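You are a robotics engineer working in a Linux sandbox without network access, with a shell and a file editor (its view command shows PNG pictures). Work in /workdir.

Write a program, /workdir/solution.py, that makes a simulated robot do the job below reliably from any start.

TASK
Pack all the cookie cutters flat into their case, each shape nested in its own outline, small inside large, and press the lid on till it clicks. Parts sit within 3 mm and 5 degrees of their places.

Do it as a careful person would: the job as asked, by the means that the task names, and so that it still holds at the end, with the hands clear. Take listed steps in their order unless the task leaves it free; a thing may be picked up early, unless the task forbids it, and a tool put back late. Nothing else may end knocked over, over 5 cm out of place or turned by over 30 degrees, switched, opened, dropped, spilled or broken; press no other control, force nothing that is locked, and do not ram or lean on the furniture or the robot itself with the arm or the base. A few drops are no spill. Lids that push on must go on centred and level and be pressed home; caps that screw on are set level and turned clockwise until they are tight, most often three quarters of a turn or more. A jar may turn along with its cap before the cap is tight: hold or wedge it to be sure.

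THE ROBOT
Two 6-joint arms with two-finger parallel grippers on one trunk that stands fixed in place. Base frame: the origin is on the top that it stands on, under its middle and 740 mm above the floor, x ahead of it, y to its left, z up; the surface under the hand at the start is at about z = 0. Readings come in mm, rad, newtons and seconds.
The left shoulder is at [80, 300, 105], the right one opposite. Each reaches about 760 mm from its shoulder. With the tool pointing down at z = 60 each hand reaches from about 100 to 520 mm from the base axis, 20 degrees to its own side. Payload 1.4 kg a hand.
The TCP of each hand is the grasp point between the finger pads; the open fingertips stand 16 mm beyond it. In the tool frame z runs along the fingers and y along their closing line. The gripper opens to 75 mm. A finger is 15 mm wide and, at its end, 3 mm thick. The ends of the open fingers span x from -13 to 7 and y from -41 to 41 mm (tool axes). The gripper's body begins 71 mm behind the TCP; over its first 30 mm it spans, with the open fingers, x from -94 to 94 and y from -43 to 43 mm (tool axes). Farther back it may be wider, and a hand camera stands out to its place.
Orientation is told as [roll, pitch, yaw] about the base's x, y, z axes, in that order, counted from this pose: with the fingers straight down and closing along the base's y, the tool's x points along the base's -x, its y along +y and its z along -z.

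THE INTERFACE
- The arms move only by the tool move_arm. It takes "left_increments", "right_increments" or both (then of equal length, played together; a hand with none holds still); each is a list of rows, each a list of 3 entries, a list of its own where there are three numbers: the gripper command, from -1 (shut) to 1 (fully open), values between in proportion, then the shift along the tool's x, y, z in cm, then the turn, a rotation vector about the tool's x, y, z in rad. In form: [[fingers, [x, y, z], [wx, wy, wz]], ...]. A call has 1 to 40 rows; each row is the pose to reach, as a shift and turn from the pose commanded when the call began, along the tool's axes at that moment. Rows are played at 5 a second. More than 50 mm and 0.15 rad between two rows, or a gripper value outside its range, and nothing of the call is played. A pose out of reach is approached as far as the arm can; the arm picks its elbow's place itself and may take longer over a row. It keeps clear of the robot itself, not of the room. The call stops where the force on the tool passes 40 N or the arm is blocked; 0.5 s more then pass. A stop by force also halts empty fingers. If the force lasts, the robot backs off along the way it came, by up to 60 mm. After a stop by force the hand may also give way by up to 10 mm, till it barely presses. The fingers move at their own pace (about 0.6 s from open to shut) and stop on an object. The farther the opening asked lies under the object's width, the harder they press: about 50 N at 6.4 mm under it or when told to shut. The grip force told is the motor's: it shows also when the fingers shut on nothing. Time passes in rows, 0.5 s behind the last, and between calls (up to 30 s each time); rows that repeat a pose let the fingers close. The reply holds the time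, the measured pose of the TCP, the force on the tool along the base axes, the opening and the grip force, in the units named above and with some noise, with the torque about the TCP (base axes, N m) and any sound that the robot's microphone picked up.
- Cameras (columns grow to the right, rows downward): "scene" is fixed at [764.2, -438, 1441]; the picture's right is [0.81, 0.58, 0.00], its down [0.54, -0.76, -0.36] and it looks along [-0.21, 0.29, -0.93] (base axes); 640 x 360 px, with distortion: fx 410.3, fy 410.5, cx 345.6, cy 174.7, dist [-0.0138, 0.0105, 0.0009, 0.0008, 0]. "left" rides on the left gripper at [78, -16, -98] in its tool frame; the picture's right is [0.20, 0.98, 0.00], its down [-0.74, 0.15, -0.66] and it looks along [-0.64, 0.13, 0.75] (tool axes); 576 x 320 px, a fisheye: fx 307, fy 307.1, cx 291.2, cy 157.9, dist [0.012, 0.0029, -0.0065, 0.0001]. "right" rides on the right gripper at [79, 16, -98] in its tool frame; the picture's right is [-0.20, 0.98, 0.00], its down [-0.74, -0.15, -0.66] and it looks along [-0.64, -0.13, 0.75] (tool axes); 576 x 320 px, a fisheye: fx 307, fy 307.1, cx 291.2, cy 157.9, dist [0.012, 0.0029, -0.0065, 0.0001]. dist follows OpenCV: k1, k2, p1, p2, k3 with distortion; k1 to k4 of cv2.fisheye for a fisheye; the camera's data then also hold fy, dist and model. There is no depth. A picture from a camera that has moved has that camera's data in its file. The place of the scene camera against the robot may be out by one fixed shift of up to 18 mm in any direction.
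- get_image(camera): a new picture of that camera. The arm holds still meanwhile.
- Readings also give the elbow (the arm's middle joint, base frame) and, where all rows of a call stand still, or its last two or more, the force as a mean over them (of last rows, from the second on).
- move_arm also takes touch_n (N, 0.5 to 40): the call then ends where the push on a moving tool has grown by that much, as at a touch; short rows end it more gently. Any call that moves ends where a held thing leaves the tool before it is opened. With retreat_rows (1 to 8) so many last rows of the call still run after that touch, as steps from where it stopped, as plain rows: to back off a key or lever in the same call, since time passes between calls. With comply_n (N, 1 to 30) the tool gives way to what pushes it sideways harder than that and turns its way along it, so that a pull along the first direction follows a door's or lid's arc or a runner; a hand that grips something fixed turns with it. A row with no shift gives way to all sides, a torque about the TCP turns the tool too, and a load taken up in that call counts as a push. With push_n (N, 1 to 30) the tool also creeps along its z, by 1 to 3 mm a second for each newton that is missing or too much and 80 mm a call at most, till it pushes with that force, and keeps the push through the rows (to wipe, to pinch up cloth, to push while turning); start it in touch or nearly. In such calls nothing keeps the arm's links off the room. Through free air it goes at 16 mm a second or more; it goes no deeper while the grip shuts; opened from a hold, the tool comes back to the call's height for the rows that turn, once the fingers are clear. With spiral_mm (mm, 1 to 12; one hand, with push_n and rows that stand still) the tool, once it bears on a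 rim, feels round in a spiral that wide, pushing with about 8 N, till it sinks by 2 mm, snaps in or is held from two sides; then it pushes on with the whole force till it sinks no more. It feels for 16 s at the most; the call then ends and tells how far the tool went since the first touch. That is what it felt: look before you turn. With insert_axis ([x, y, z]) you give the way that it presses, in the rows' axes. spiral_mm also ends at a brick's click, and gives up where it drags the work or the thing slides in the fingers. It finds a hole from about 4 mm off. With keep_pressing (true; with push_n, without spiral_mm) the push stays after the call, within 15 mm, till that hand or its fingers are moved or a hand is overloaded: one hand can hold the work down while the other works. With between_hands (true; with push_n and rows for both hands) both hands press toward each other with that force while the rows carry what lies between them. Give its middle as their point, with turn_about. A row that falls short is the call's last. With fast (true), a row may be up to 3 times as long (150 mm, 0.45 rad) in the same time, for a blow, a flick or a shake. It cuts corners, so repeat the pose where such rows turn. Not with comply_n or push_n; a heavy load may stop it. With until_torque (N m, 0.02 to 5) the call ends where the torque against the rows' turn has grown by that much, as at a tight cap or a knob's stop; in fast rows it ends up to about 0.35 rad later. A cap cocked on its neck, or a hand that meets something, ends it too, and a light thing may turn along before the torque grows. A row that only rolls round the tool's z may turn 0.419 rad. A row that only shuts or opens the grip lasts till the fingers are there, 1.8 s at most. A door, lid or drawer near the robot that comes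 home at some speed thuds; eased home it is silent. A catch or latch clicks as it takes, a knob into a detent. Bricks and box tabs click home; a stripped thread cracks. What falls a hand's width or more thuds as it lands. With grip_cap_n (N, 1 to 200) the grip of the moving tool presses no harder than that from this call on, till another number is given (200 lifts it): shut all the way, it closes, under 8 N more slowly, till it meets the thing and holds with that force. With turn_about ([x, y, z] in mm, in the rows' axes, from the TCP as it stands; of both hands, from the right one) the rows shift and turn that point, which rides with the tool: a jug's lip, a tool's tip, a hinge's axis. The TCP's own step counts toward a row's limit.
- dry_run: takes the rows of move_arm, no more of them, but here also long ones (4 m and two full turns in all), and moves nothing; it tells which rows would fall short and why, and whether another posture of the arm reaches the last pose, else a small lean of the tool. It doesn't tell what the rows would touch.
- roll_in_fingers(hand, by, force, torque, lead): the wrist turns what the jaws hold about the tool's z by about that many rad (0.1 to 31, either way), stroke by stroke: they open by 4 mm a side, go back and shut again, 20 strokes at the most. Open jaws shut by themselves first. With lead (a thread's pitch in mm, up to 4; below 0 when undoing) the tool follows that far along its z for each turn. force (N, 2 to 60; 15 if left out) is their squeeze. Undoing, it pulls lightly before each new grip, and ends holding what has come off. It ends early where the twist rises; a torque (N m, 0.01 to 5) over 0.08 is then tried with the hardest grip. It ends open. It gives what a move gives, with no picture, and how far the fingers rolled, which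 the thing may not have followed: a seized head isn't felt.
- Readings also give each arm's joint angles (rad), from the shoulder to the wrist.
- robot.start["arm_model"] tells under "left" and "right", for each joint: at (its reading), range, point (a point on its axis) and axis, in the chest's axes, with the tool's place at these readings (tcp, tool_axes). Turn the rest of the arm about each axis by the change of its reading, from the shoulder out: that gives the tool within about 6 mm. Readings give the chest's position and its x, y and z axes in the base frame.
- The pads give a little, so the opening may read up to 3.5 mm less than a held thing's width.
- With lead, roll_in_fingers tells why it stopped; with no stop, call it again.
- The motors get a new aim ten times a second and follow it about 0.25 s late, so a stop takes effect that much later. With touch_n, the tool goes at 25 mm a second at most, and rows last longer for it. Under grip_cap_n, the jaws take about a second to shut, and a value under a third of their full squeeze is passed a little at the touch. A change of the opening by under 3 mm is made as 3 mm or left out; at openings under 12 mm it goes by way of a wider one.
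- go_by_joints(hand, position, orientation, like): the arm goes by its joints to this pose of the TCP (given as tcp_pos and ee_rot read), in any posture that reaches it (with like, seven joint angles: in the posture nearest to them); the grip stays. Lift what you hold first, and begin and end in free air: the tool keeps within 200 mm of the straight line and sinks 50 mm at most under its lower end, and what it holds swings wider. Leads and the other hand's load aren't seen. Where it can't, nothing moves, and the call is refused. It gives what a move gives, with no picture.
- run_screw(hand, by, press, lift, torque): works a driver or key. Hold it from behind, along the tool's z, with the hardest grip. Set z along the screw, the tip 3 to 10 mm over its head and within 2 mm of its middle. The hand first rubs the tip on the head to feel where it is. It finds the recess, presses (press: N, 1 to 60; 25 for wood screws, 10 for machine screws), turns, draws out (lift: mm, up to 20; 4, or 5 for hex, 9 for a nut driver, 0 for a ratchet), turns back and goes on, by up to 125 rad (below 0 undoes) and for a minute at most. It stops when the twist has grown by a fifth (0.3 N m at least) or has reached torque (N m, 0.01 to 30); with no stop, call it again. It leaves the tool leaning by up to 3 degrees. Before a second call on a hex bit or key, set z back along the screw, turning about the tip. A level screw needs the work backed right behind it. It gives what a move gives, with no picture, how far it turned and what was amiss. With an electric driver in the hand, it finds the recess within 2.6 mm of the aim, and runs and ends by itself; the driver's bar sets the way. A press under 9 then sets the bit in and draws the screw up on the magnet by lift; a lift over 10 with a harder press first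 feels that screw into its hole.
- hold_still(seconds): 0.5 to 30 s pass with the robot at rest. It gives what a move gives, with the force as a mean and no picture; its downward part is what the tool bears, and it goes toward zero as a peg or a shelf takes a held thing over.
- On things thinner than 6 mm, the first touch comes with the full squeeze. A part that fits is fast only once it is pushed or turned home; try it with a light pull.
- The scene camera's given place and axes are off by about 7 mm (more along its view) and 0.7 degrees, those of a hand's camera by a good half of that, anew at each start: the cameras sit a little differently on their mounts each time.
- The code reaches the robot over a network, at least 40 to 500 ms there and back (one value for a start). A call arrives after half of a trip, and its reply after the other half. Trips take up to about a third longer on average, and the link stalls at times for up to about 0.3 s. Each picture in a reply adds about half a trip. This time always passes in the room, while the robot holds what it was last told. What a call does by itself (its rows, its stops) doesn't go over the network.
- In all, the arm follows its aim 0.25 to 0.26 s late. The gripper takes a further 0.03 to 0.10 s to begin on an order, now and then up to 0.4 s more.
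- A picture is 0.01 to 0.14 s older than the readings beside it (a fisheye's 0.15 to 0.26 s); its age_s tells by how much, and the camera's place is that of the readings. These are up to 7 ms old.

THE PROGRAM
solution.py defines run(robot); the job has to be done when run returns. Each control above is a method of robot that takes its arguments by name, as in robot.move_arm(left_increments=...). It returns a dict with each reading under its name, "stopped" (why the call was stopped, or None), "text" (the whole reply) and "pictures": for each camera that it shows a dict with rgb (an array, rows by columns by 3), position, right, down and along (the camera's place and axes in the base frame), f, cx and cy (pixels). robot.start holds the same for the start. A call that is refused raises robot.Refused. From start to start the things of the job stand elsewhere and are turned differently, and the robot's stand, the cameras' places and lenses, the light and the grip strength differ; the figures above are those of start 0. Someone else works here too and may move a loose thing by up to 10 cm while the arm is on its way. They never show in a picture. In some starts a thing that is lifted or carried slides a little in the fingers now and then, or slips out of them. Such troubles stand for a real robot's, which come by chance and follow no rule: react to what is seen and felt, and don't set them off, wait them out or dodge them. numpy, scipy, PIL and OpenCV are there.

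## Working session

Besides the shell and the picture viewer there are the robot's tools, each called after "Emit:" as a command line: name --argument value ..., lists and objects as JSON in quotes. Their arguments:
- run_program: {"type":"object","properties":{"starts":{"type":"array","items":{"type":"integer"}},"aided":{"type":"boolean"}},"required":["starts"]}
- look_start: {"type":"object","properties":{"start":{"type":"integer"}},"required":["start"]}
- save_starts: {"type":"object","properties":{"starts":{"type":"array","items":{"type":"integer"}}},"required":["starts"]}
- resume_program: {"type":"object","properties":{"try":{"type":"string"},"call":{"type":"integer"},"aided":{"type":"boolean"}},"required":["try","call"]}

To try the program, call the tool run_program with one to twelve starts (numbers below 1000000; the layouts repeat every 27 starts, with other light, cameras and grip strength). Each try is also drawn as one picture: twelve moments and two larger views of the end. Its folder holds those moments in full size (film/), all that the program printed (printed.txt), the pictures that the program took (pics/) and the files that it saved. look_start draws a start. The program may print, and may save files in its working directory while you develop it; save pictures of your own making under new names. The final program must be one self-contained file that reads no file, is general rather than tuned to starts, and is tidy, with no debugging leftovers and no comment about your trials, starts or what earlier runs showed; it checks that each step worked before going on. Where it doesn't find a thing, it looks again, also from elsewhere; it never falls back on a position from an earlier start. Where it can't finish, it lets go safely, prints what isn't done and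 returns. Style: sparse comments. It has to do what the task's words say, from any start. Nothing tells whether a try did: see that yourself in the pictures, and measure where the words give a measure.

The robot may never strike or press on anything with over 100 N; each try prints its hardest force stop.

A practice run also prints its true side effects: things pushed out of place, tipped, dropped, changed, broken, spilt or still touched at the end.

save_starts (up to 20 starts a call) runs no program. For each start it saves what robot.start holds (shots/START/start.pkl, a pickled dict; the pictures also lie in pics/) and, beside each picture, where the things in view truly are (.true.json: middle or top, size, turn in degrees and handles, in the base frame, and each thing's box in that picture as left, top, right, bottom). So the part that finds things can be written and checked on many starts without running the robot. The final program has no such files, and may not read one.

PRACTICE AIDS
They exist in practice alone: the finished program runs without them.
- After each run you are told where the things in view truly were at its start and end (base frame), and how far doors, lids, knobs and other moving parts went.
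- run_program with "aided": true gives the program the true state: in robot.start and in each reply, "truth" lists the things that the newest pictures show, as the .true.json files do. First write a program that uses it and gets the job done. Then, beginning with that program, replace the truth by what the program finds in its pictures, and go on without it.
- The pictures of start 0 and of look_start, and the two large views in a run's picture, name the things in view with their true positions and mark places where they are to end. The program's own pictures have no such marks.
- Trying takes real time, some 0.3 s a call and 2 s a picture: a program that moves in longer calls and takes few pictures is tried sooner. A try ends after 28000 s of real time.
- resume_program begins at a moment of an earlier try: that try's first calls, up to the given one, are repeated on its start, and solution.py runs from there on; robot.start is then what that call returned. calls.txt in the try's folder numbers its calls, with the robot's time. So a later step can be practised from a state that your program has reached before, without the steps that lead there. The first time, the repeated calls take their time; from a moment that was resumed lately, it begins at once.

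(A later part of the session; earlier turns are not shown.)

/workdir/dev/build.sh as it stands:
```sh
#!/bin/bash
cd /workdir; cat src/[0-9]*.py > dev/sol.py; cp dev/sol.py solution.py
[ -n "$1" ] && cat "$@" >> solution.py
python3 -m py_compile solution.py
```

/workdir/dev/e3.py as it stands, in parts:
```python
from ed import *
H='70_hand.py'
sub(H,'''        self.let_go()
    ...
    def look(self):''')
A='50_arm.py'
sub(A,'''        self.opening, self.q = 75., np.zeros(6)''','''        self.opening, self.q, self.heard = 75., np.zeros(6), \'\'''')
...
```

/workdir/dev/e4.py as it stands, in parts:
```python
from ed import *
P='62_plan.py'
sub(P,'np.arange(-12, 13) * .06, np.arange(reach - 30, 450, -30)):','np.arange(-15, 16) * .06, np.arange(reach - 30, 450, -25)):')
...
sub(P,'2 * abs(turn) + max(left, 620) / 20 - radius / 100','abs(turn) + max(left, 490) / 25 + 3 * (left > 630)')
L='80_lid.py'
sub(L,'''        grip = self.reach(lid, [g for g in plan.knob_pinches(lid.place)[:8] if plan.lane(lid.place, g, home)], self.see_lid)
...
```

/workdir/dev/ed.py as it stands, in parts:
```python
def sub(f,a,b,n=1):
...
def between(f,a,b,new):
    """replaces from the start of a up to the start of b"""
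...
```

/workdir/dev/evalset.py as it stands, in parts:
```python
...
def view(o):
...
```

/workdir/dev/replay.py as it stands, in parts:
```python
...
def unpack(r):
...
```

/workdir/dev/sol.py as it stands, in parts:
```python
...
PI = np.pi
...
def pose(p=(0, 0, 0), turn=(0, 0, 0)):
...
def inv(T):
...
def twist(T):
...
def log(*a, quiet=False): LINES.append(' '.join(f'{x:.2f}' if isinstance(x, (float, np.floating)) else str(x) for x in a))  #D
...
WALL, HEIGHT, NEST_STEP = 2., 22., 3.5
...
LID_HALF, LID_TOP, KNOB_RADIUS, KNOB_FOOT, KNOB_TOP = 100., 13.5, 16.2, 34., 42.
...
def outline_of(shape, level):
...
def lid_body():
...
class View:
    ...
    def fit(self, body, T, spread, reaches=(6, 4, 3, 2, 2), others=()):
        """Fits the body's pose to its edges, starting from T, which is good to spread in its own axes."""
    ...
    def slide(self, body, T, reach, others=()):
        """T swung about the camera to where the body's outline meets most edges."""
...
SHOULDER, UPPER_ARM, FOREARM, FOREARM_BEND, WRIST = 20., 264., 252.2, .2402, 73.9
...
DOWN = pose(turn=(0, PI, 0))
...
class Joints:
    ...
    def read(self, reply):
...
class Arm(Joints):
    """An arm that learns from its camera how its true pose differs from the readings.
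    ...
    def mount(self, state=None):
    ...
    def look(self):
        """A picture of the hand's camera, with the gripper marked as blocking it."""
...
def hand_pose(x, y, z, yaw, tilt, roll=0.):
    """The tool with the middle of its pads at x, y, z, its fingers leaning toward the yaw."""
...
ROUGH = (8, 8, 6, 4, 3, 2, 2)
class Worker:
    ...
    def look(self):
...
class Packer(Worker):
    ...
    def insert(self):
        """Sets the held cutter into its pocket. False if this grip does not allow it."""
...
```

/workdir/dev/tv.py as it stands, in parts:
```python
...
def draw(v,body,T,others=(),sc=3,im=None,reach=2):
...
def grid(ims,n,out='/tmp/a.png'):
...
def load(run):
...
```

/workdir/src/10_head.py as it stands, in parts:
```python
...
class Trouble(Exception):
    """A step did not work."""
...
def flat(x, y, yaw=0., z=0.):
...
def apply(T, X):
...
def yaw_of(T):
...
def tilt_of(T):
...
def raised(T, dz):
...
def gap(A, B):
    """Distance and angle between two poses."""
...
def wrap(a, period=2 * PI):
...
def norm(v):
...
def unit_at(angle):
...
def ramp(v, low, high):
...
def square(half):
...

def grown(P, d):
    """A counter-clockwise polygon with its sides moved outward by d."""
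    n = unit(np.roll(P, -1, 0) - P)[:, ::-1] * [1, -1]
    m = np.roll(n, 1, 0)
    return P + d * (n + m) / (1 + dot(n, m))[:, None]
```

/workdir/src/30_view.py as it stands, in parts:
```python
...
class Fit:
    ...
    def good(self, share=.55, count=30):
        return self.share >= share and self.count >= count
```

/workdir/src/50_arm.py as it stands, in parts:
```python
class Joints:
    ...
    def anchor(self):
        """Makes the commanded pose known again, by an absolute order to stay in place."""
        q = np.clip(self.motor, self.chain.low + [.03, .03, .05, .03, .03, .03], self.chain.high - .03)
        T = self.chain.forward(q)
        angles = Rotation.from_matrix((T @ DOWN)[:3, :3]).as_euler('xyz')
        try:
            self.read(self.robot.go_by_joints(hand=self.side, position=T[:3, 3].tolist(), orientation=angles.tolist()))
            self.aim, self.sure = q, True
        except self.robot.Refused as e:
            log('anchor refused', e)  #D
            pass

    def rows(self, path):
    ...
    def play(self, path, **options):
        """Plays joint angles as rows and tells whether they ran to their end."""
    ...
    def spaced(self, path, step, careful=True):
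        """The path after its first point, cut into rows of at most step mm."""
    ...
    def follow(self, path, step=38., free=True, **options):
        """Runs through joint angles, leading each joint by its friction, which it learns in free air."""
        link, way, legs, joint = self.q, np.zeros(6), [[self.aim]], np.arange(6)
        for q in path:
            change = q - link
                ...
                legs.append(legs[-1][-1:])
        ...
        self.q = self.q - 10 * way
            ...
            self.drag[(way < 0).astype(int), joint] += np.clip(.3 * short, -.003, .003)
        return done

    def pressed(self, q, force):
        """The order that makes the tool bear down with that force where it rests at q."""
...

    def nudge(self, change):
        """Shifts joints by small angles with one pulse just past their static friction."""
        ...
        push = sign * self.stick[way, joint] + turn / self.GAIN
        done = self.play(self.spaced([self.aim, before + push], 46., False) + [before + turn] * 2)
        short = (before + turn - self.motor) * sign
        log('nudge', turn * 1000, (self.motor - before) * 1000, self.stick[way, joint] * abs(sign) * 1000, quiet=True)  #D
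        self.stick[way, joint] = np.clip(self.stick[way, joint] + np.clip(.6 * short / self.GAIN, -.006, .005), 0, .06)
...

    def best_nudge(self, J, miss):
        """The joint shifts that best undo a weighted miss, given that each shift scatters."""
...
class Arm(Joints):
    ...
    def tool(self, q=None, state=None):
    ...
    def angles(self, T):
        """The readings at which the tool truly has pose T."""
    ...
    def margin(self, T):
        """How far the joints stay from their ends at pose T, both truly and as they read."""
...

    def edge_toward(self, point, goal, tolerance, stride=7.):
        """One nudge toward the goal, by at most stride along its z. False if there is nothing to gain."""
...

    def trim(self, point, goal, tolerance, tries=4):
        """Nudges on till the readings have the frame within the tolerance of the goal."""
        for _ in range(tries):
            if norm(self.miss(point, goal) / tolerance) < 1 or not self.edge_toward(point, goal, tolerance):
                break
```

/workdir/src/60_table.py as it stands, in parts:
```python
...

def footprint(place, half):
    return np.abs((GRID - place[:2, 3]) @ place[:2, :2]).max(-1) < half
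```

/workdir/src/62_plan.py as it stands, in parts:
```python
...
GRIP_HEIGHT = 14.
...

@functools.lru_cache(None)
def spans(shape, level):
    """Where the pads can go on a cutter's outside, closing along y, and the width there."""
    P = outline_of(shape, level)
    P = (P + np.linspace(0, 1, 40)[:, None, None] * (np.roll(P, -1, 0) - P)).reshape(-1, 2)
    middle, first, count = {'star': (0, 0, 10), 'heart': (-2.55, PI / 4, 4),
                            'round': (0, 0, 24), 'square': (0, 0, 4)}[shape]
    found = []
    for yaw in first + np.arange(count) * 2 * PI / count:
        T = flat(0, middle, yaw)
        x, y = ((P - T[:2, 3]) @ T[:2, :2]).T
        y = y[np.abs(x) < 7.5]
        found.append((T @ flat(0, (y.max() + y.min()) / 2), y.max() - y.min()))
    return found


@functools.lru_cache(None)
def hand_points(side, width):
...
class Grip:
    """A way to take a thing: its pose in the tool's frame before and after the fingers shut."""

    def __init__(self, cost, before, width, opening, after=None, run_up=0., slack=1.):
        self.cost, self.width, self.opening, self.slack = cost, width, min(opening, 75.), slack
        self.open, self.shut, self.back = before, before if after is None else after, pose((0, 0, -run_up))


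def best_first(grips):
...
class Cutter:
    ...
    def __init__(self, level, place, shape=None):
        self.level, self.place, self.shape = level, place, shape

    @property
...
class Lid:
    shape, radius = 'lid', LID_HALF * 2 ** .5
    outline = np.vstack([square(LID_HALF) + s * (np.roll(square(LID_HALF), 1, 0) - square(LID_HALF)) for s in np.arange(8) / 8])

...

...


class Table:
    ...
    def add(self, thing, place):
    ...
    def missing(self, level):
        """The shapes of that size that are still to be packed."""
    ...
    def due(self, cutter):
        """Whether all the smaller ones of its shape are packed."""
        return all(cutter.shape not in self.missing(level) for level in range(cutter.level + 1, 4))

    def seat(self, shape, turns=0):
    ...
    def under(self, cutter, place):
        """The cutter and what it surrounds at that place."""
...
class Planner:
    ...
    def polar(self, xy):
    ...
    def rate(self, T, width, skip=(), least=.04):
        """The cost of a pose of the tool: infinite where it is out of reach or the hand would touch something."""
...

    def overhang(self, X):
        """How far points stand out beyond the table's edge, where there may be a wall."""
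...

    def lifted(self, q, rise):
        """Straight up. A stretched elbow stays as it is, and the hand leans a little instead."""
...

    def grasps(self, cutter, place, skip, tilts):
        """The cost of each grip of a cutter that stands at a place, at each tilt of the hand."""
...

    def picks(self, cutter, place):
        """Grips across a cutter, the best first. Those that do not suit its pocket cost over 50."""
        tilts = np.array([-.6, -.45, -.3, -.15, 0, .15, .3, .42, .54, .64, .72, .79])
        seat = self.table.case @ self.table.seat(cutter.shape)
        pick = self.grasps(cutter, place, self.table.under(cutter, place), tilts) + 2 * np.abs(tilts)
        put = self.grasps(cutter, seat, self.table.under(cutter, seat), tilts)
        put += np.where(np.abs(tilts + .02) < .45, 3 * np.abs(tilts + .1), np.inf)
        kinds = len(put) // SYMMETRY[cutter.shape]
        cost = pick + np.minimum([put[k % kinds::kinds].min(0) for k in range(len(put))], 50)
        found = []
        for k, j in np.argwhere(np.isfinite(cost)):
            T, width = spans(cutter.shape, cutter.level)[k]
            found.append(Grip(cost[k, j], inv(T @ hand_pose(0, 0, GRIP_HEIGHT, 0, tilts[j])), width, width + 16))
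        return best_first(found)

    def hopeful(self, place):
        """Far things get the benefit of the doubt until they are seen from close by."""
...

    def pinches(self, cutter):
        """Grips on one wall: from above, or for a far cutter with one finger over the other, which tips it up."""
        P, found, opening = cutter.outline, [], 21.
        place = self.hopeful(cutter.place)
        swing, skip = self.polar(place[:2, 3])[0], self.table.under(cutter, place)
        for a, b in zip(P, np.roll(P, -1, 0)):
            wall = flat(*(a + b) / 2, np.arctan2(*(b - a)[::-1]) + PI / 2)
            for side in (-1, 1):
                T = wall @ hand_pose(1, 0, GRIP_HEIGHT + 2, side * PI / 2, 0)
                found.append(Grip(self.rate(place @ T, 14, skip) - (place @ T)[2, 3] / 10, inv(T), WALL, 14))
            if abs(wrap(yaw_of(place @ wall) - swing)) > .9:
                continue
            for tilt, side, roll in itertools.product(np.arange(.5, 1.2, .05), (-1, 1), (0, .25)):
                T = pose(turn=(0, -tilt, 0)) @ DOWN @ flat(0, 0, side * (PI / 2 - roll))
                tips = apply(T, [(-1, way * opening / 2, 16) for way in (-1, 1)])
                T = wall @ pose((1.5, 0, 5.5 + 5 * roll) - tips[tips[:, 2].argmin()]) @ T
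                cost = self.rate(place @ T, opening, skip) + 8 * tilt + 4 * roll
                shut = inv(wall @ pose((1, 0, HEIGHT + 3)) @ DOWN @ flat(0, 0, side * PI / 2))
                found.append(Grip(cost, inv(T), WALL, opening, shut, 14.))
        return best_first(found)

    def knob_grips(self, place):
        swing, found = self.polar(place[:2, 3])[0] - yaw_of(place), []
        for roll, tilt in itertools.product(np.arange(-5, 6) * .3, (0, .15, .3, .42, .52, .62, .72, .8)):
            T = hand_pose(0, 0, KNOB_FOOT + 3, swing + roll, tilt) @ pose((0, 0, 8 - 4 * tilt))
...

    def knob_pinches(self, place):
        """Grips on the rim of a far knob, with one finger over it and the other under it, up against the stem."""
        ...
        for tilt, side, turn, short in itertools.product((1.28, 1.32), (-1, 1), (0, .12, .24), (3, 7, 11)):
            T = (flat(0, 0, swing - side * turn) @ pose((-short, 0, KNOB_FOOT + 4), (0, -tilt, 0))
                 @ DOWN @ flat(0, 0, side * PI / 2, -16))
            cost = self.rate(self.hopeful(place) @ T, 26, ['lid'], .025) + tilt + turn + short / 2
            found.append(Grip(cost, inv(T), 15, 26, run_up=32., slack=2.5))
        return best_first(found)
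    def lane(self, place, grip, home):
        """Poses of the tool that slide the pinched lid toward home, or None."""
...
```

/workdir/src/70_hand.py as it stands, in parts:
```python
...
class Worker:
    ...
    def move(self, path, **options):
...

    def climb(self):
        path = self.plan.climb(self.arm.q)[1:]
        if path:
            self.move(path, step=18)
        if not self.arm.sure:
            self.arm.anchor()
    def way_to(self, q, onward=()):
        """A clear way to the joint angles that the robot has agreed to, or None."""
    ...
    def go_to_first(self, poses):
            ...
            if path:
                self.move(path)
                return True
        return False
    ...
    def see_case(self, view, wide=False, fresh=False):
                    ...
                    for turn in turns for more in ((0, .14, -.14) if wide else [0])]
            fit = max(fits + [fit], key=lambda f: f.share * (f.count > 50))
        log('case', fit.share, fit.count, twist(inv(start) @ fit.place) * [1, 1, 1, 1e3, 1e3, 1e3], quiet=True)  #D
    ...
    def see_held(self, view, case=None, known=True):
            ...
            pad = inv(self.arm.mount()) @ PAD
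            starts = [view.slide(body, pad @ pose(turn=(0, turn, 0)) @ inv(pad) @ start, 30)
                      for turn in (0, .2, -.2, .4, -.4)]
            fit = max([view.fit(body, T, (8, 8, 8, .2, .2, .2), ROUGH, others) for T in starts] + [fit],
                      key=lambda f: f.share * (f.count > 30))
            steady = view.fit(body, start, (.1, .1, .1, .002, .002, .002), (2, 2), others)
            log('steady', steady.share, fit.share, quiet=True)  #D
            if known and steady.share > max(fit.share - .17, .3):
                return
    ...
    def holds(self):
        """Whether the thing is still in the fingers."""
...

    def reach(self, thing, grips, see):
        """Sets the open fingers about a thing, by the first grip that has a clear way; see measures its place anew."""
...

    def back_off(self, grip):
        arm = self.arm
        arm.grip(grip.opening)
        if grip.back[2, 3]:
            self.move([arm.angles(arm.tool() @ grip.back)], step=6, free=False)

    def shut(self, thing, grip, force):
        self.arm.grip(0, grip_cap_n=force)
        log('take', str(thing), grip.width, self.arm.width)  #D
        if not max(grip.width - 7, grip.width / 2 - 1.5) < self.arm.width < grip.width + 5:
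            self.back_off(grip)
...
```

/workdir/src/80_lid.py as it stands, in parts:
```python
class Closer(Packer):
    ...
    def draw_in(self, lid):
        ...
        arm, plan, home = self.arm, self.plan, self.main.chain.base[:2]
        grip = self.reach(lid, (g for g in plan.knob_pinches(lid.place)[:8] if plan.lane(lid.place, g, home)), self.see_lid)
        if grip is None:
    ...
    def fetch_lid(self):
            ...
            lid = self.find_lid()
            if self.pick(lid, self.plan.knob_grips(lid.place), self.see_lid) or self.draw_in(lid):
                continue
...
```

View /tmp/a.png

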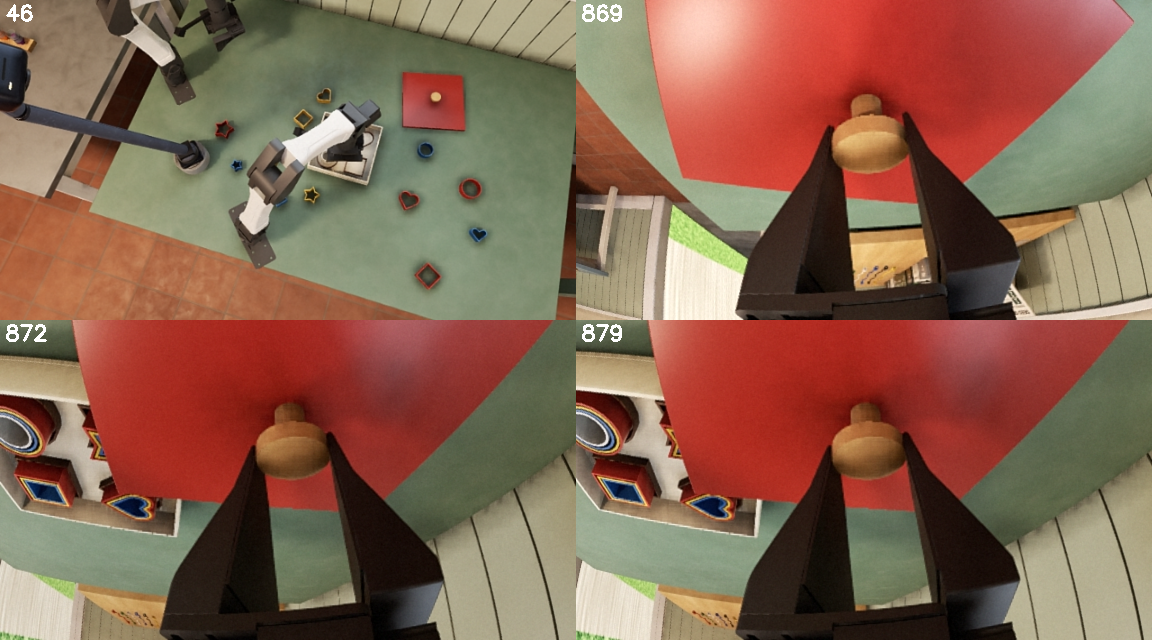

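```bash
cd /workdir && cat dev/replay.py; cat dev/ed.py
```

```text
"""python3 replay.py RUN [solution]: replays a run's replies through the present code"""
import sys,pickle,cv2,numpy as np,importlib.util
class Replay:
    replay=True
    class Refused(Exception): pass
    class End(BaseException): pass
    def __init__(s,run,until=None): s.start,s.L=pickle.load(open(f'/workdir/runs/{run}/log.pkl','rb')); s.k=0; s.until=until or len(s.L)
    def __getattr__(s,name):
        def f(**kw):
            if s.k>=s.until: raise s.End()
            e=s.L[s.k]; s.k+=1
            if e['call']!=name: print('DIVERGED at',s.k,e['call'],name); raise s.End()
            if 'refused' in e: raise s.Refused(e['refused'])
            return unpack(e['r'])
        return f
def unpack(r):
    r=dict(r)
    if 'pictures' in r: r['pictures']={c:dict(p,rgb=cv2.imdecode(p['rgb'],1)) for c,p in r['pictures'].items()}
    return r
def module(path):
    spec=importlib.util.spec_from_file_location('m',path); m=importlib.util.module_from_spec(spec); spec.loader.exec_module(m); return m
def until(run,n,path=None):
    """state of the program just after call n"""
    m=module(path or f'/workdir/runs/{run}/solution.py'); R=Replay(run,n); keep=[]
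    init=m.Worker.__init__
    def spy(self,robot): keep.append(self); init(self,robot)
    m.Worker.__init__=spy
    look=m.Arm.look; views=[]
    def l(self):
        v=look(self); v.cam=self.camera(); v.n=R.k; views.append(v); return v
    m.Arm.look=l
    try: m.dev_main(R)
    except R.End: pass
    except m.Trouble as e: print('trouble',e)
    return m,keep[0],views
def sub(f,a,b,n=1):
    f='/workdir/src/'+f; s=open(f).read(); assert s.count(a)>=1,(f,a); open(f,'w').write(s.replace(a,b) if n==0 else s.replace(a,b,n))
def between(f,a,b,new):
    """replaces from the start of a up to the start of b"""
    f='/workdir/src/'+f; s=open(f).read(); i=s.index(a); j=s.index(b,i) if b else len(s); open(f,'w').write(s[:i]+new+s[j:])
```

```bash
cd /workdir/dev && ./build.sh && cat > vw.py <<'E'
from tv import *
from replay import unpack
_c={}
def arm_view(run,n):
    if run not in _c: _c.clear(); _c[run]=load(run)
    st,L=_c[run]; r=unpack(L[n-1]['r']); side=L[n-1]['kw']['camera']
    last=next(e['r'] for e in L[n-1::-1] if 'left_tcp_pos' in e.get('r',{}))
    class R:
        start=st
        def get_image(s,camera): return r
    a=Arm(R(),side); a.read(last); a.q=a.motor
    return a,a.look(),r.get('truth')
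E
cat > /tmp/t.py <<'E'
import sys; sys.path.insert(0,'/workdir/dev')
from vw import *
b=lid_body(); a,v,tr=arm_view('024_start61',869)
best=None
for yaw in np.arange(0,PI/2,.15):
  for tilt in (0,.15):
    T=inv(a.mount())@inv(hand_pose(0,0,37,yaw,tilt)@pose((0,0,8)))
    f=v.fit(b,v.slide(b,T,30),(8,8,8,.2,.2,.2),ROUGH)
    if best is None or f.share>best.share: best=f
print(best.share,best.count); ims=[draw(v,b,best.place,sc=2)]
a,v,tr=arm_view('024_start61',872); start=best.place
f=v.fit(b,start,(4,4,4,.08,.08,.1),ROUGH); print(f.share,f.count,twist(inv(start)@f.place)); ims.append(draw(v,b,f.place,sc=2))
knob=pose((0,0,38)); res=[]
for w in [(0,0,0)]+[s*e for e in np.eye(3) for s in (-.2,-.1,.1,.2)]:
    T=start@knob@pose(turn=w)@inv(knob)
    f=v.fit(b,T,(8,8,8,.2,.2,.2),(14,10)+ROUGH); print(w,round(f.share,2),f.count,twist(inv(start@knob)@f.place@knob)); res.append(f)
f=max(res,key=lambda f:f.share); ims.append(draw(v,b,f.place,sc=2))
grid([cv2.resize(i,None,fx=.7,fy=.7,interpolation=cv2.INTER_AREA) for i in ims[1:]],2)
E
python3 /tmp/t.py
```

```text
0.8552631578947368 130
0.1870967741935484 29 [ 2.46  0.48 -2.7  -0.03  0.02 -0.04]
(0, 0, 0) 0.38 60 [ 5.69  2.51 -5.42 -0.06  0.05 -0.05]
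[-0.2 -0.  -0. ] 0.08 12 [-1.35 -1.48  2.06 -0.19 -0.01  0.01]
[-0.1 -0.  -0. ] 0.5 77 [ 2.25  0.88 -1.86 -0.05  0.04  0.11]
[0.1 0.  0. ] 0.88 132 [-0.21 -0.09 -7.15 -0.    0.01  0.06]
[0.2 0.  0. ] 0.16 26 [10.85  6.29 -9.75  0.    0.01 -0.03]
[-0.  -0.2 -0. ] 0.17 24 [ 3.31  1.58 -1.04 -0.02 -0.17  0.04]
[-0.  -0.1 -0. ] 0.42 65 [ 4.7   2.17 -3.4  -0.04 -0.05 -0.02]
[0.  0.1 0. ] 0.87 130 [-0.22 -0.1  -7.14 -0.    0.01  0.06]
[0.  0.2 0. ] 0.87 130 [-0.22 -0.1  -7.14 -0.    0.01  0.06]
[-0.  -0.  -0.2] 0.36 58 [ 5.31  2.45 -5.12 -0.06  0.05 -0.05]
[-0.  -0.  -0.1] 0.36 58 [ 5.5   2.44 -5.26 -0.06  0.05 -0.06]
[0.  0.  0.1] 0.87 130 [-0.22 -0.1  -7.14 -0.    0.01  0.06]
[0.  0.  0.2] 0.87 130 [-0.22 -0.1  -7.14 -0.    0.01  0.06]
```

View /tmp/a.png

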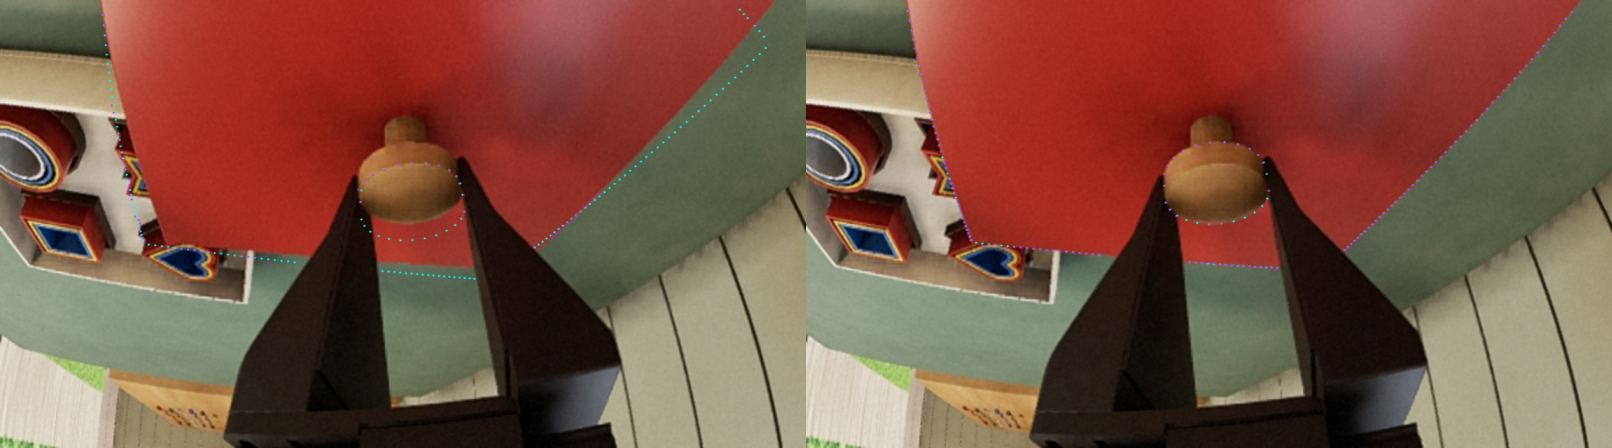

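```bash
cd /workdir && python3 - <<'E'
import re,glob,numpy as np
np.set_printoptions(precision=1,suppress=True,linewidth=200)
R=[]
for f in glob.glob('runs/024_*/log.txt'):
    for l in open(f):
        if l.startswith('nudge'):
            a=[np.array(x.split(),float) for x in re.findall(r'\[(.*?)\]',l)]
            R.append(a)
R=np.array(R); T,M=R[:,0],R[:,1]; print(len(R))
only=(T[:,1]!=0)&(np.abs(T[:,[2,3]]).sum(1)==0)
for name,k in (('down',only&(T[:,1]>0)),('up',only&(T[:,1]<0))):
    print(name,k.sum())
    for j in (0,2,3,4,5):
        z=k&(T[:,j]==0); print('  j',j+1,z.sum(),np.percentile(M[z,j],[5,16,50,84,95]))
    for lo,hi in((0,6),(6,10),(10,16),(16,50)):
        z=k&(np.abs(T[:,1])>=lo)&(np.abs(T[:,1])<hi)
        if z.sum()>3: print('  size',lo,hi,z.sum(),'err',np.percentile((M-T)[z,1],[5,16,50,84,95]),'J3',M[z,2].std().round(1),'J4',M[z,3].std().round(1))
E
```

```text
3419
down 327
  j 1 322 [-3.9 -2.2 -0.3  0.8  1.7]
  j 3 327 [-14.2  -3.8  -0.1   0.8   3.7]
  j 4 327 [-1.8 -0.5  0.4  4.3 10.3]
  j 5 165 [-1.5 -0.5  0.   0.6  1.4]
  j 6 115 [-0.6 -0.4  0.   0.6  1.8]
  size 0 6 119 err [-5.  -4.1 -1.2  3.6  7.5] J3 5.5 J4 3.7
  size 6 10 74 err [-8.  -6.  -0.8  6.1 11.2] J3 6.7 J4 4.1
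  size 10 16 70 err [-14.1  -7.4   0.5   7.5  11.8] J3 6.5 J4 3.8
  size 16 50 64 err [-15.5 -13.5  -1.9   4.6   9.1] J3 3.5 J4 2.8
up 253
  j 1 250 [-2.8 -1.5 -0.2  0.8  1.8]
  j 3 253 [-1.1 -0.4  0.2  3.8 12.5]
  j 4 253 [-5.4 -1.8 -0.2  0.5  1.8]
  j 5 168 [-1.1 -0.4 -0.   0.6  1.2]
  j 6 127 [-0.9 -0.4  0.   0.5  1. ]
  size 0 6 132 err [-6.2 -2.8  1.6  3.8  4.8] J3 5.1 J4 2.8
  size 6 10 76 err [-10.2  -5.5   1.2   5.4   6.6] J3 6.4 J4 3.3
  size 10 16 39 err [-14.5  -7.6  -1.3   6.4   9.5] J3 5.1 J4 2.0
  size 16 50 6 err [-11.5 -10.    6.8  12.9  15.5] J3 0.7 J4 0.4
```

```bash
cd /workdir && python3 - <<'E'
import re,glob,numpy as np
np.set_printoptions(precision=1,suppress=True,linewidth=200)
for f in sorted(glob.glob('runs/024_*/log.txt')):
    R=[]; prev=''
    for l in open(f):
        if l.startswith('nudge'):
            a=[np.array(x.split(),float) for x in re.findall(r'\[(.*?)\]',l)]
            R.append(a)
    R=np.array(R); T,M,S=R[:,0],R[:,1],R[:,2]
    k=(T[:,1]>0)&(np.abs(T[:,[2,3]]).sum(1)==0); d=(T[:,1]>0)
    print(f[9:16],len(R),k.sum(),'err2',np.percentile((M-T)[d,1],[10,50,90]),'J3',np.percentile(M[k,2],[10,50,90]),'J4',np.percentile(M[k,3],[10,50,90]),'J1',np.percentile(M[k,0],[10,90]),'stick',np.percentile(S[d,1],[10,50,90]))
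E
python3 dev/tl.py 024_start66 150 200 star '^(follow|case|steady|survey|tips|held)' | cut -c1-135 | head -50
```

```text
start54 267 37 err2 [-14.   -4.1   7.5] J3 [-5.  -0.3  3.5] J4 [-0.8  0.5  5. ] J1 [-0.8  1.5] stick [24.8 34.8 60. ]
start55 219 24 err2 [-5.2 -0.4  6.9] J3 [-1.3 -0.2  0.4] J4 [-0.9  0.4  1.4] J1 [-1.2  1.4] stick [15.3 21.3 29.9]
start56 652 97 err2 [-7.8 -0.9  8.1] J3 [-17.   -1.5   0.2] J4 [-0.6  2.7 11.7] J1 [-4.5 -0. ] stick [20.8 29.4 48.3]
start57 170 16 err2 [-6.3 -0.9  7.4] J3 [-0.2  0.5  4.1] J4 [-1.5 -0.2  1.5] J1 [-0.9  1.3] stick [29.3 36.3 51.3]
start60 588 19 err2 [-9.5 -2.6  8.4] J3 [-1.8  0.3 10.6] J4 [-3.7  0.   4.1] J1 [-2.7  0.6] stick [32.8 47.9 60. ]
start61 288 24 err2 [-8.9 -0.6  8.5] J3 [-8.2 -0.1  2.6] J4 [-0.5  0.8  7.9] J1 [-2.2  1.4] stick [25.1 33.5 50.4]
start66 172 17 err2 [-4.6 -1.1  5.9] J3 [0.1 0.3 1.4] J4 [-1.2 -0.2  1.3] J1 [-1.6  0.2] stick [22.2 27.3 31.7]
start68 194 20 err2 [-6.6  0.   8.2] J3 [-0.7  0.2  1.8] J4 [-1.1  0.2  0.9] J1 [-0.5  1.2] stick [20.1 25.7 37.3]
start69 202 10 err2 [-5.3 -0.2  6.8] J3 [0.1 0.3 1.1] J4 [-0.5  0.1  0.4] J1 [-2.5  0.7] stick [ 5.5 13.6 21.1]
start76 211 15 err2 [-8.1  0.5 10. ] J3 [-0.2  0.7  1.9] J4 [-1.7  0.2  1.8] J1 [-22.9   0.6] stick [18.2 25.  34.6]
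start78 291 26 err2 [-5.9 -0.1  6.1] J3 [-1.  -0.1  0.5] J4 [-0.3  0.6  1.9] J1 [-1.9  1.4] stick [ 9.2 15.1 20.6]
start80 165 22 err2 [-4.8 -0.7  6.6] J3 [-0.4  0.   1.1] J4 [-0.3  0.3  1.7] J1 [-1.  2.] stick [23.1 27.1 33.1]
#151 right sm(-0.3,3.1,z0 y0 t0)
again 0.94 90 [-0.5 -0.1 0. 6.1 -3.8 -8.4]
at grasp [ 0.3 -0.7 2.5 -6.3 -1.4 5.1]
nudge [ 0. 0. 9.4 -8.5 0. 8.4] [-0.2 -0.4 7.5 -6.8 0.2 7.5] [ 0. 0. 12. 5.1 0. 16.9]
at grasp [-0.1 -0.2 0.8 -1.8 -1. -1. ]
take small square cutter 37.00 36.50
#155 right sm(-0.3,3.1,z0 y0 t0)
aside [233.4 38.1] 1
#158 right sm(-0.3,3.1,z0 y0 t0)
put down [ 0. 0.2 2.9 -3. 4.9 -0.3]
#162 scene sm(-0.3,3.1,z0 y0 t0)
pick small square cutter [233.4 38.2 0. ] cost 0.90 q [1005.1 535.9 1531.7 1037.1 4.9 1019.8]
#165 right sm(-0.3,3.1,z0 y0 t0)
again 0.99 132 [-0.3 -0.2 0.6 2.2 3.1 22.2]
#167 right sm(-0.3,3.1,z0 y0 t0)
again 0.95 125 [-0.7 0.3 0.7 2.7 5.6 -0.8]
at grasp [ 1.3 0.1 -0.2 1.9 -2.7 -0.2]
at grasp [ 1.3 0.1 -0.2 1.9 -2.7 -0.2]
take small square cutter 37.00 36.50
#170 right sm(-0.3,3.1,z0 y0 t0)
#173 right sm(-0.3,3.1,z0 y0 t0)
line up 8.50 [ 2.7 -1.4 29.1 9.6 1.9 -14. ] 19.03
nudge [ 0. 17.4 0. -5.4 -6.2 0. ] [-1.4 21. 0.7 -4.8 -3.8 -0.2] [ 0. 29.5 0. 7.4 12.1 0. ]
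nudge [ 0. -3.6 0. -1.7 -2.5 0. ] [-0.3 -0. -0.2 -1.4 -0.9 -0.1] [ 0. 31.2 0. 8.2 15.7 0. ]
nudge [ 0. -3.6 0. 0. -1.7 0. ] [-0.4 -0.1 -0. 0.3 -2.6 0.6] [ 0. 33.9 0. 0. 18.2 0. ]
nudge [ 0. -3.9 0. 0. 0. -3.4] [ 0.1 -0.4 -0.1 0.1 0.3 -2.3] [ 0. 36.5 0. 0. 0. 16.6]
nudge [ 0. 0. 0. -1.5 0. 0. ] [ 0.5 0.2 -0.2 -0.6 -0.5 -0.2] [0. 0. 0. 8.6 0. 0. ]
#180 right sm(-0.3,3.1,z0 y0 t0)
line up 8.50 [ -1.5 1.3 -1.1 -10.6 14.2 4.7] 3.71
nudge [ 0. -3.4 0. 0. 10. 0. ] [-1.3 -0.3 0. 0.4 14.4 -0.1] [ 0. 39.1 0. 0. 13.3 0. ]
nudge [ 0. -3.4 0. 0. -4.2 0. ] [-0.8 0.2 -1.1 0.8 -3.7 -0.4] [ 0. 41.4 0. 0. 16.7 0. ]
nudge [0. 0. 0. 0. 0. 3.9] [ 0.8 0.1 -0.2 -0.6 0.8 3.3] [ 0. 0. 0. 0. 0. 17.8]
#184 right sm(-0.3,3.1,z0 y0 t0)
line up 8.50 [ 0. 0.1 -1.2 -18.2 7.2 1. ] 1.00
nudge [ 0. 16.6 0. -5.3 0. 0. ] [-0.8 12.9 1.9 -7.7 -0.5 0.6] [ 0. 26.9 0. 9.8 0. 0. ]
#186 right sm(-0.3,3.1,z0 y0 t0)
passed 5.00 [ 0.2 0.3 2.3 -23.4 13. 1. ]
#189 right sm(-0.3,3.1,z0 y0 t0)
CHECK small square cutter 1.00 1.00 [0.4 0.1] [0.3 0.3 0.4 7.4 0.2]
 inner [0.4]
#190 scene sm(-0.3,3.1,z0 y0 t0)
#193 right sm(-0.3,3.1,z0 y0 t0)
spot 1 [ 254.6 -105.7] 0.00 star 0.87 116
pick medium star cutter [ 255.1 -105.6 0.3] cost 0.89 q [ 840.2 225.3 1974.5 908.6 8.7 -264.6]
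#196 right sm(-0.3,3.1,z0 y0 t0)
again 0.98 131 [ 0. 0.9 -0.3 0.4 2.9 0.7]
#198 right sm(-0.3,3.1,z0 y0 t0)
again 0.98 130 [-0.6 0.5 0.6 1.2 3.9 -0.8]
at grasp [-0.2 -0. -1.3 3.3 4.4 1.8]
nudge [ 0. -4.8 0. 1.3 0. 0. ] [ -1.2 -17.4 -0.1 0.1 -0.4 -0.1] [ 0. 44.1 0. 14.1 0. 0. ]
```

```bash
cd /workdir/dev && cat > /tmp/e.py <<'E'
from ed import *
# ---- arm
sub('50_arm.py',"""            self.read(self.robot.go_by_joints(hand=self.side, position=T[:3, 3].tolist(), orientation=angles.tolist()))
            self.aim, self.sure = q, True
        except self.robot.Refused as e:
            log('anchor refused', e)  #D
            pass
""","""            self.read(self.robot.go_by_joints(hand=self.side, position=T[:3, 3].tolist(), orientation=angles.tolist(),
                                              like=list(self.reply[self.side + '_joint angles'])))
        except self.robot.Refused:
            log('ANCHOR refused')  #D
            return
        self.aim, self.sure = q, True
""")
sub('50_arm.py',"def nudge(self, change):","def nudge(self, change, free=True):")
sub('50_arm.py',"""        done = self.play(self.spaced([self.aim, before + push], 46., False) + [before + turn] * 2)
        short = (before + turn - self.motor) * sign
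""","""        if not self.play(self.spaced([self.aim, before + push], 46., False) + [before + turn] * 2):
            raise Trouble('the arm was stopped')
        short = (before + turn - self.motor) * sign * free
""")
sub('50_arm.py',"""0, .06)
        return done
""","""0, .06)
""")
between('50_arm.py',"    def edge_toward(",None,'''    def trim(self, point, goal, tolerance, tries=4):
        """Nudges on till the readings have the frame within the tolerance of the goal."""
        for _ in range(tries):
            now = self.miss(point, goal)
            if norm(now / tolerance) < 1:
                break
            J = np.array([self.miss(point, goal, self.q + 1e-5 * e) - now for e in np.eye(6)]).T / 1e-5
            now[2] = np.clip(now[2], -7, 7)
            change = self.best_nudge(J / np.c_[tolerance], -now / tolerance)
            if not change.any():
                break
            self.nudge(change * min(1, .04 / np.abs(change).max()))

    def shoulder_turn(self, T, drop):
        """The change of the joints that lowers pose T by the shoulder alone."""
        return np.eye(6)[1] * drop / (norm(T[:2, 3] - self.chain.base[:2]) - SHOULDER)

    def swung(self, T, rise):
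        return self.tool(self.q - self.shoulder_turn(T, rise)) @ inv(self.tool()) @ T

    def sink(self, point, goal):
        """Brings a frame to the goal's height by the shoulder alone, in short steps, unless the other joints yield."""
        start = self.q
        for attempt in range(5):
            height = self.miss(point, goal)[2]
            yielded = gap(self.tool(np.r_[self.q[0], start[1], self.q[2:]]), self.tool(start))[0]
            if abs(height) < 1.2 or height > 0 and yielded > 1.5:
                break
            self.nudge(self.shoulder_turn(goal, min(height, 4.)), free=attempt == 0)


''')
# ---- plan
sub('62_plan.py','''@functools.lru_cache(None)
def spans(shape, level):
    """Where the pads can go on a cutter's outside, closing along y, and the width there."""
    P = outline_of(shape, level)
    P = (P + np.linspace(0, 1, 40)[:, None, None] * (np.roll(P, -1, 0) - P)).reshape(-1, 2)
''','''@functools.lru_cache(None)
def spans(shape, level):
    """Where the pads can go on a cutter's outside, closing along y, and the width there."""
    P = dense(outline_of(shape, level), 40)
''')
sub('62_plan.py','''@functools.lru_cache(None)
def hand_points(''','''@functools.lru_cache(None)
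def bites(shape, level):
    """Where the pads can go on one wall, closing along x from its outside in, and its thickness under them."""
    P, found = outline_of(shape, level), []
    edges, inward = np.roll(P, -1, 0) - P, grown(P, -1) - P
    long = norm(edges) > 22
    for at, way in zip(np.r_[P, (P + edges / 2)[long]], np.r_[inward, edges[long, ::-1] * [-1, 1]]):
        T = flat(*at, np.arctan2(way[1], way[0]))
        x, y = ((np.r_[dense(P, 40), dense(grown(P, -WALL), 40)] - at) @ T[:2, :2]).T
        x = x[(np.abs(y) < 6.6) & (x < 15)]
        if np.ptp(x) < 6.5:
            found.append((T @ flat(x.min(), 0), np.ptp(x)))
    return found


@functools.lru_cache(None)
def hand_points(''')
sub('10_head.py','''def grown(P, d):''','''def dense(P, count):
    """A polygon with that many points on each side."""
    return np.vstack([P + s * (np.roll(P, -1, 0) - P) for s in np.arange(count) / count])


def grown(P, d):''')
sub('62_plan.py',"outline = np.vstack([square(LID_HALF) + s * (np.roll(square(LID_HALF), 1, 0) - square(LID_HALF)) for s in np.arange(8) / 8])","outline = dense(square(LID_HALF), 8)")
sub('62_plan.py','''    def __init__(self, cost, before, width, opening, after=None, run_up=0., slack=1.):
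        self.cost, self.width, self.opening, self.slack = cost, width, min(opening, 75.), slack
''','''    def __init__(self, cost, before, width, opening, after=None, run_up=0., dip=0.):
        self.cost, self.width, self.opening, self.dip = cost, width, min(opening, 75.), dip
''')
sub('62_plan.py',"run_up=32., slack=2.5","run_up=32.")
sub('62_plan.py',"        self.level, self.place, self.shape = level, place, shape\n","        self.level, self.place, self.shape, self.faulty = level, place, shape, False\n")
sub('62_plan.py','''        """Whether all the smaller ones of its shape are packed."""
        return all(cutter.shape not in self.missing(level) for level in range(cutter.level + 1, 4))
''','''        """Whether all the smaller ones of its shape are well packed."""
        return not (any(cutter.shape in self.missing(level) for level in range(cutter.level + 1, 4))
                    or any(inner.faulty for inner in self.nests[cutter.shape]))

    def unpack(self, shape):
        """Counts the outermost cutter of a nest as loose again."""
        cutter = self.nests[shape].pop()
        cutter.faulty = False
        self.add(cutter, self.case @ cutter.place)
        return cutter
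''')
sub('62_plan.py','''    def overhang(self, X):''','''    def rate_fine(self, T, width, skip):
        """The cost of a pose for fine work, which a stretched elbow spoils."""
        return self.rate(T, width, skip) + 3 * ramp(-self.arm.angles(T)[2], -1.4, -.9)

    def overhang(self, X):''')
between('62_plan.py',"    def grasps(self","        kinds = len(put)",'''    def picks(self, cutter, place):
        """Grips across a cutter, the best first. Those that do not suit its pocket cost over 50."""
        tilts = np.array([-.6, -.45, -.3, -.15, 0, .15, .3, .42, .54, .64, .72, .79])

        def costs(rate, at):
            skip = self.table.under(cutter, at)
            return np.array([[rate(at @ T @ hand_pose(0, 0, GRIP_HEIGHT, 0, tilt), min(width + 14, 75), skip)
                              for tilt in tilts] for T, width in spans(cutter.shape, cutter.level)])

        pick = costs(self.rate, place) + 2 * np.abs(tilts)
        put = costs(self.rate_fine, self.table.case @ self.table.seat(cutter.shape))
        put += np.where(np.abs(tilts + .02) < .45, 3 * np.abs(tilts + .1), np.inf)
''')
between('62_plan.py',"    def hopeful(self","    def knob_grips(",'''    def pinches(self, cutter):
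        """Grips on one wall: from above, or for a far cutter with one finger over the other, which tips it up."""
        place, found = raised(cutter.place, max(-cutter.place[2, 3], 0)), []
        swing, skip = self.polar(place[:2, 3])[0], self.table.under(cutter, place)
        for (wall, thick), side in itertools.product(bites(cutter.shape, cutter.level), (-1, 1)):
            T = wall @ hand_pose(thick / 2, 0, GRIP_HEIGHT + 2, side * PI / 2, 0)
            cost = self.rate(place @ T, 14, skip) + thick / 2 - (place @ T)[2, 3] / 10
            found.append(Grip(cost, inv(T), thick, 14))
            if abs(wrap(yaw_of(place @ wall) - swing)) > .9:
                continue
            for tilt, roll in itertools.product(np.arange(.5, 1.26, .04), (0, .25)):
                sin, cos = np.sin(tilt), np.cos(tilt)
                height = max(HEIGHT - (9.5 + thick * sin) / cos, 2 + 6 * roll)
                depth = (HEIGHT - height) * cos - thick * sin
                opening = max((HEIGHT - height) * sin + thick * cos + 4.5, 13)
                T = pose(turn=(0, -tilt, 0)) @ DOWN @ flat(0, 0, side * (PI / 2 - roll))
                tips = apply(T, [(-1, way * opening / 2, 16) for way in (-1, 1)])
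                T = wall @ pose((2, 0, height) - tips[tips[:, 2].argmin()]) @ T
                cost = self.rate(raised(place @ T, 5), opening, skip) + 60 / max(depth, 1) + 2 * tilt + 6 * roll
                shut = wall @ pose((thick / 2, 0, HEIGHT + 16 - depth)) @ DOWN @ flat(0, 0, side * PI / 2)
                found.append(Grip(cost, inv(T), thick, opening, inv(shut), 21., .045))
        return best_first(found)

''')
sub('62_plan.py','''        swing, found = self.polar(place[:2, 3])[0] - yaw_of(place), []
        for tilt, side, turn, short in''','''        (swing, reach), found = self.polar(place[:2, 3]), []
        # A far lid gets the benefit of the doubt until it is seen from close by.
        hoped = pose(np.r_[-7 * ramp(reach, 700, 760) * unit_at(swing), max(-place[2, 3], 0)]) @ place
        for tilt, side, turn, short in''')
sub('62_plan.py',"flat(0, 0, swing - side * turn) @ pose((-short","flat(0, 0, swing - yaw_of(place) - side * turn) @ pose((-short")
sub('62_plan.py',"self.rate(self.hopeful(place) @ T, 26","self.rate(hoped @ T, 26")
between('60_table.py',"def footprint(",None,"")
# ---- hand
sub('70_hand.py','''    def climb(self):''','''    def travel(self, path):
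        self.move(path)
        self.arm.anchor()

    def climb(self):''')
sub('70_hand.py','''            if path:
                self.move(path)
                return True''','''            if path:
                self.travel(path)
                return True''')
sub('70_hand.py','''        self.move(path)
        if not self.holds():''','''        self.travel(path)
        if not self.holds():''')
between('70_hand.py',"            starts = [view.slide(body, pad @","            steady = view.fit",'''            starts = [view.slide(body, pad @ pose(turn=(0, turn, 0)) @ inv(pad) @ start, 30)
                      for turn in (0, .2, -.2, .4, -.4)]
            starts += [pad @ flat(0, 0, turn, 6) @ inv(pad) @ start for turn in (0, .08, -.08)]
            for _ in range(2):
                fit = best_fit([view.fit(body, T, (8, 8, 8, .2, .2, .2), ROUGH, others) for T in starts] + [fit])
                starts = [fit.place]
''')
sub('70_hand.py',"fit = max(fits + [fit], key=lambda f: f.share * (f.count > 50))","fit = best_fit(fits + [fit], 50)")
sub('30_view.py','''        return self.share >= share and self.count >= count
''','''        return self.share >= share and self.count >= count


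def best_fit(fits, count=30):
    return max(fits, key=lambda fit: fit.share * (fit.count > count))
''')
between('70_hand.py',"    def reach(self","    def back_off(",'''    def hover(self, thing, grips):
        """Goes to just over the first grip that has a clear way, and returns that grip or None."""
        for grip in grips:
            goal = self.arm.angles(thing.place @ inv(grip.open) @ grip.back)
            path = self.way_to(self.plan.lifted(goal, 34), [goal])
            if path:
                log('pick', str(thing), thing.place[:3, 3], 'cost', grip.cost, 'q', goal * 1000, 'tilt', tilt_of(inv(grip.open) @ DOWN), grip.opening)  #D
                self.arm.opening = grip.opening
                self.travel(path)
                return grip
        return None

    def reach(self, thing, grips, see):
        """Sets the open fingers about a thing. grips() plans for its place, and see() measures that anew."""
        arm, plan = self.arm, self.plan
        for _ in range(2):
            grip = self.hover(thing, grips())
            if grip is None:
                return None
            see(thing)
            goal = arm.angles(thing.place @ inv(grip.open) @ grip.back)
            off = norm((arm.tool() - arm.tool(goal))[:2, 3])
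            if arm.chain.margin(goal) > .018 and off < (5 if grip.dip else 30):
                break
        if arm.chain.margin(goal) < .018 or off > 30:
            raise Trouble(f'the {thing} is not where it was')
        if off > 8:
            self.move([plan.lifted(goal, 34)], step=12)
        self.move([plan.lifted(goal, rise) for rise in (28, 19, 10, 0)], step=12)
        see(thing)
        tolerance = np.array([2, 2, 1.2, .05, .05, 1 if thing.shape in ('round', 'lid') else .06])
        if grip.back[2, 3]:
            arm.trim(inv(grip.back) @ grip.open, thing.place, tolerance * [3, 1.5, 2, 2, 2, 2], 2)
            self.glide(thing.place @ inv(grip.open), -grip.back[2, 3])
            tolerance *= 2
        log('at grasp', arm.miss(grip.open, thing.place) * [1, 1, 1, 1e3, 1e3, 1e3])  #D
        arm.trim(grip.open, thing.place, tolerance, 0 if grip.dip else 4)
        log('at grasp', arm.miss(grip.open, thing.place) * [1, 1, 1, 1e3, 1e3, 1e3])  #D
        if norm(arm.miss(grip.open, thing.place) / tolerance) > 2.6:
            self.back_off(grip)
            raise Trouble(f'the fingers did not get down beside the {thing}')
        return grip

    def glide(self, goal, length):
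        """Goes the last stretch along the fingers in steps, each making up for the miss of the one before."""
        arm, lead = self.arm, np.zeros(3)
        for step, left in enumerate(np.r_[np.linspace(length - 9, 0, int(length / 7)), 0, 0]):
            stop = goal @ pose((0, 0, -left))
            self.move([arm.angles(pose(lead) @ stop)], step=6, free=False)
            miss = (stop - arm.tool())[:3, 3]
            log('glide', miss, miss @ stop[:3, 2], arm.q[2])  #D
            if left == 0 and miss @ stop[:3, 2] < 1.2 and miss[2] > -2:
                break
            lead += .75 * miss
            lead -= stop[:3, 2] * (lead @ stop[:3, 2]) / 2

''')
sub('70_hand.py','''        self.arm.grip(0, grip_cap_n=force)
        log('take', str(thing), grip.width, self.arm.width)  #D
        if not max(grip.width - 7, grip.width / 2 - 1.5) < self.arm.width < grip.width + 5:''','''        arm = self.arm
        if grip.dip:  # the wrist leans down, so that the upper pad closes on the rim before the lower one can rise
            arm.play([np.r_[arm.aim[:3], arm.motor[3] + grip.dip, arm.aim[4:]]])
            log('dipped', arm.miss(grip.open, thing.place) * [1, 1, 1, 1e3, 1e3, 1e3])  #D
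        arm.grip(0, grip_cap_n=force)
        log('take', str(thing), grip.width, arm.width, arm.miss(grip.open, thing.place)[:3])  #D
        if not max(grip.width - 7, .8) < arm.width < grip.width + 5:''')
sub('80_lid.py',"grip = self.reach(lid, (g for g in plan.knob_pinches(lid.place)[:8] if plan.lane(lid.place, g, home)), self.see_lid)",
"grip = self.reach(lid, lambda: (g for g in plan.knob_pinches(lid.place)[:8] if plan.lane(lid.place, g, home)),\n                          self.see_lid)")
sub('80_lid.py',"self.pick(lid, self.plan.knob_grips(lid.place), self.see_lid)","self.pick(lid, lambda: self.plan.knob_grips(lid.place), self.see_lid)")
E
python3 /tmp/e.py; sed -i 's/for step, left in enumerate(np.r_\[np.linspace(length - 9, 0, int(length \/ 7)), 0, 0\]):/for left in np.r_[np.linspace(length - 9, 0, int(length \/ 7)), 0, 0]:/' ../src/70_hand.py; grep -n "self.load\[1\]" ../src/62_plan.py
```

```text
287:            x, y = (self.load[1] - self.load[0])[:2]Traceback (most recent call last):
  File "/tmp/e.py", line 1, in <module>
    from ed import *
ModuleNotFoundError: No module named 'ed'
```

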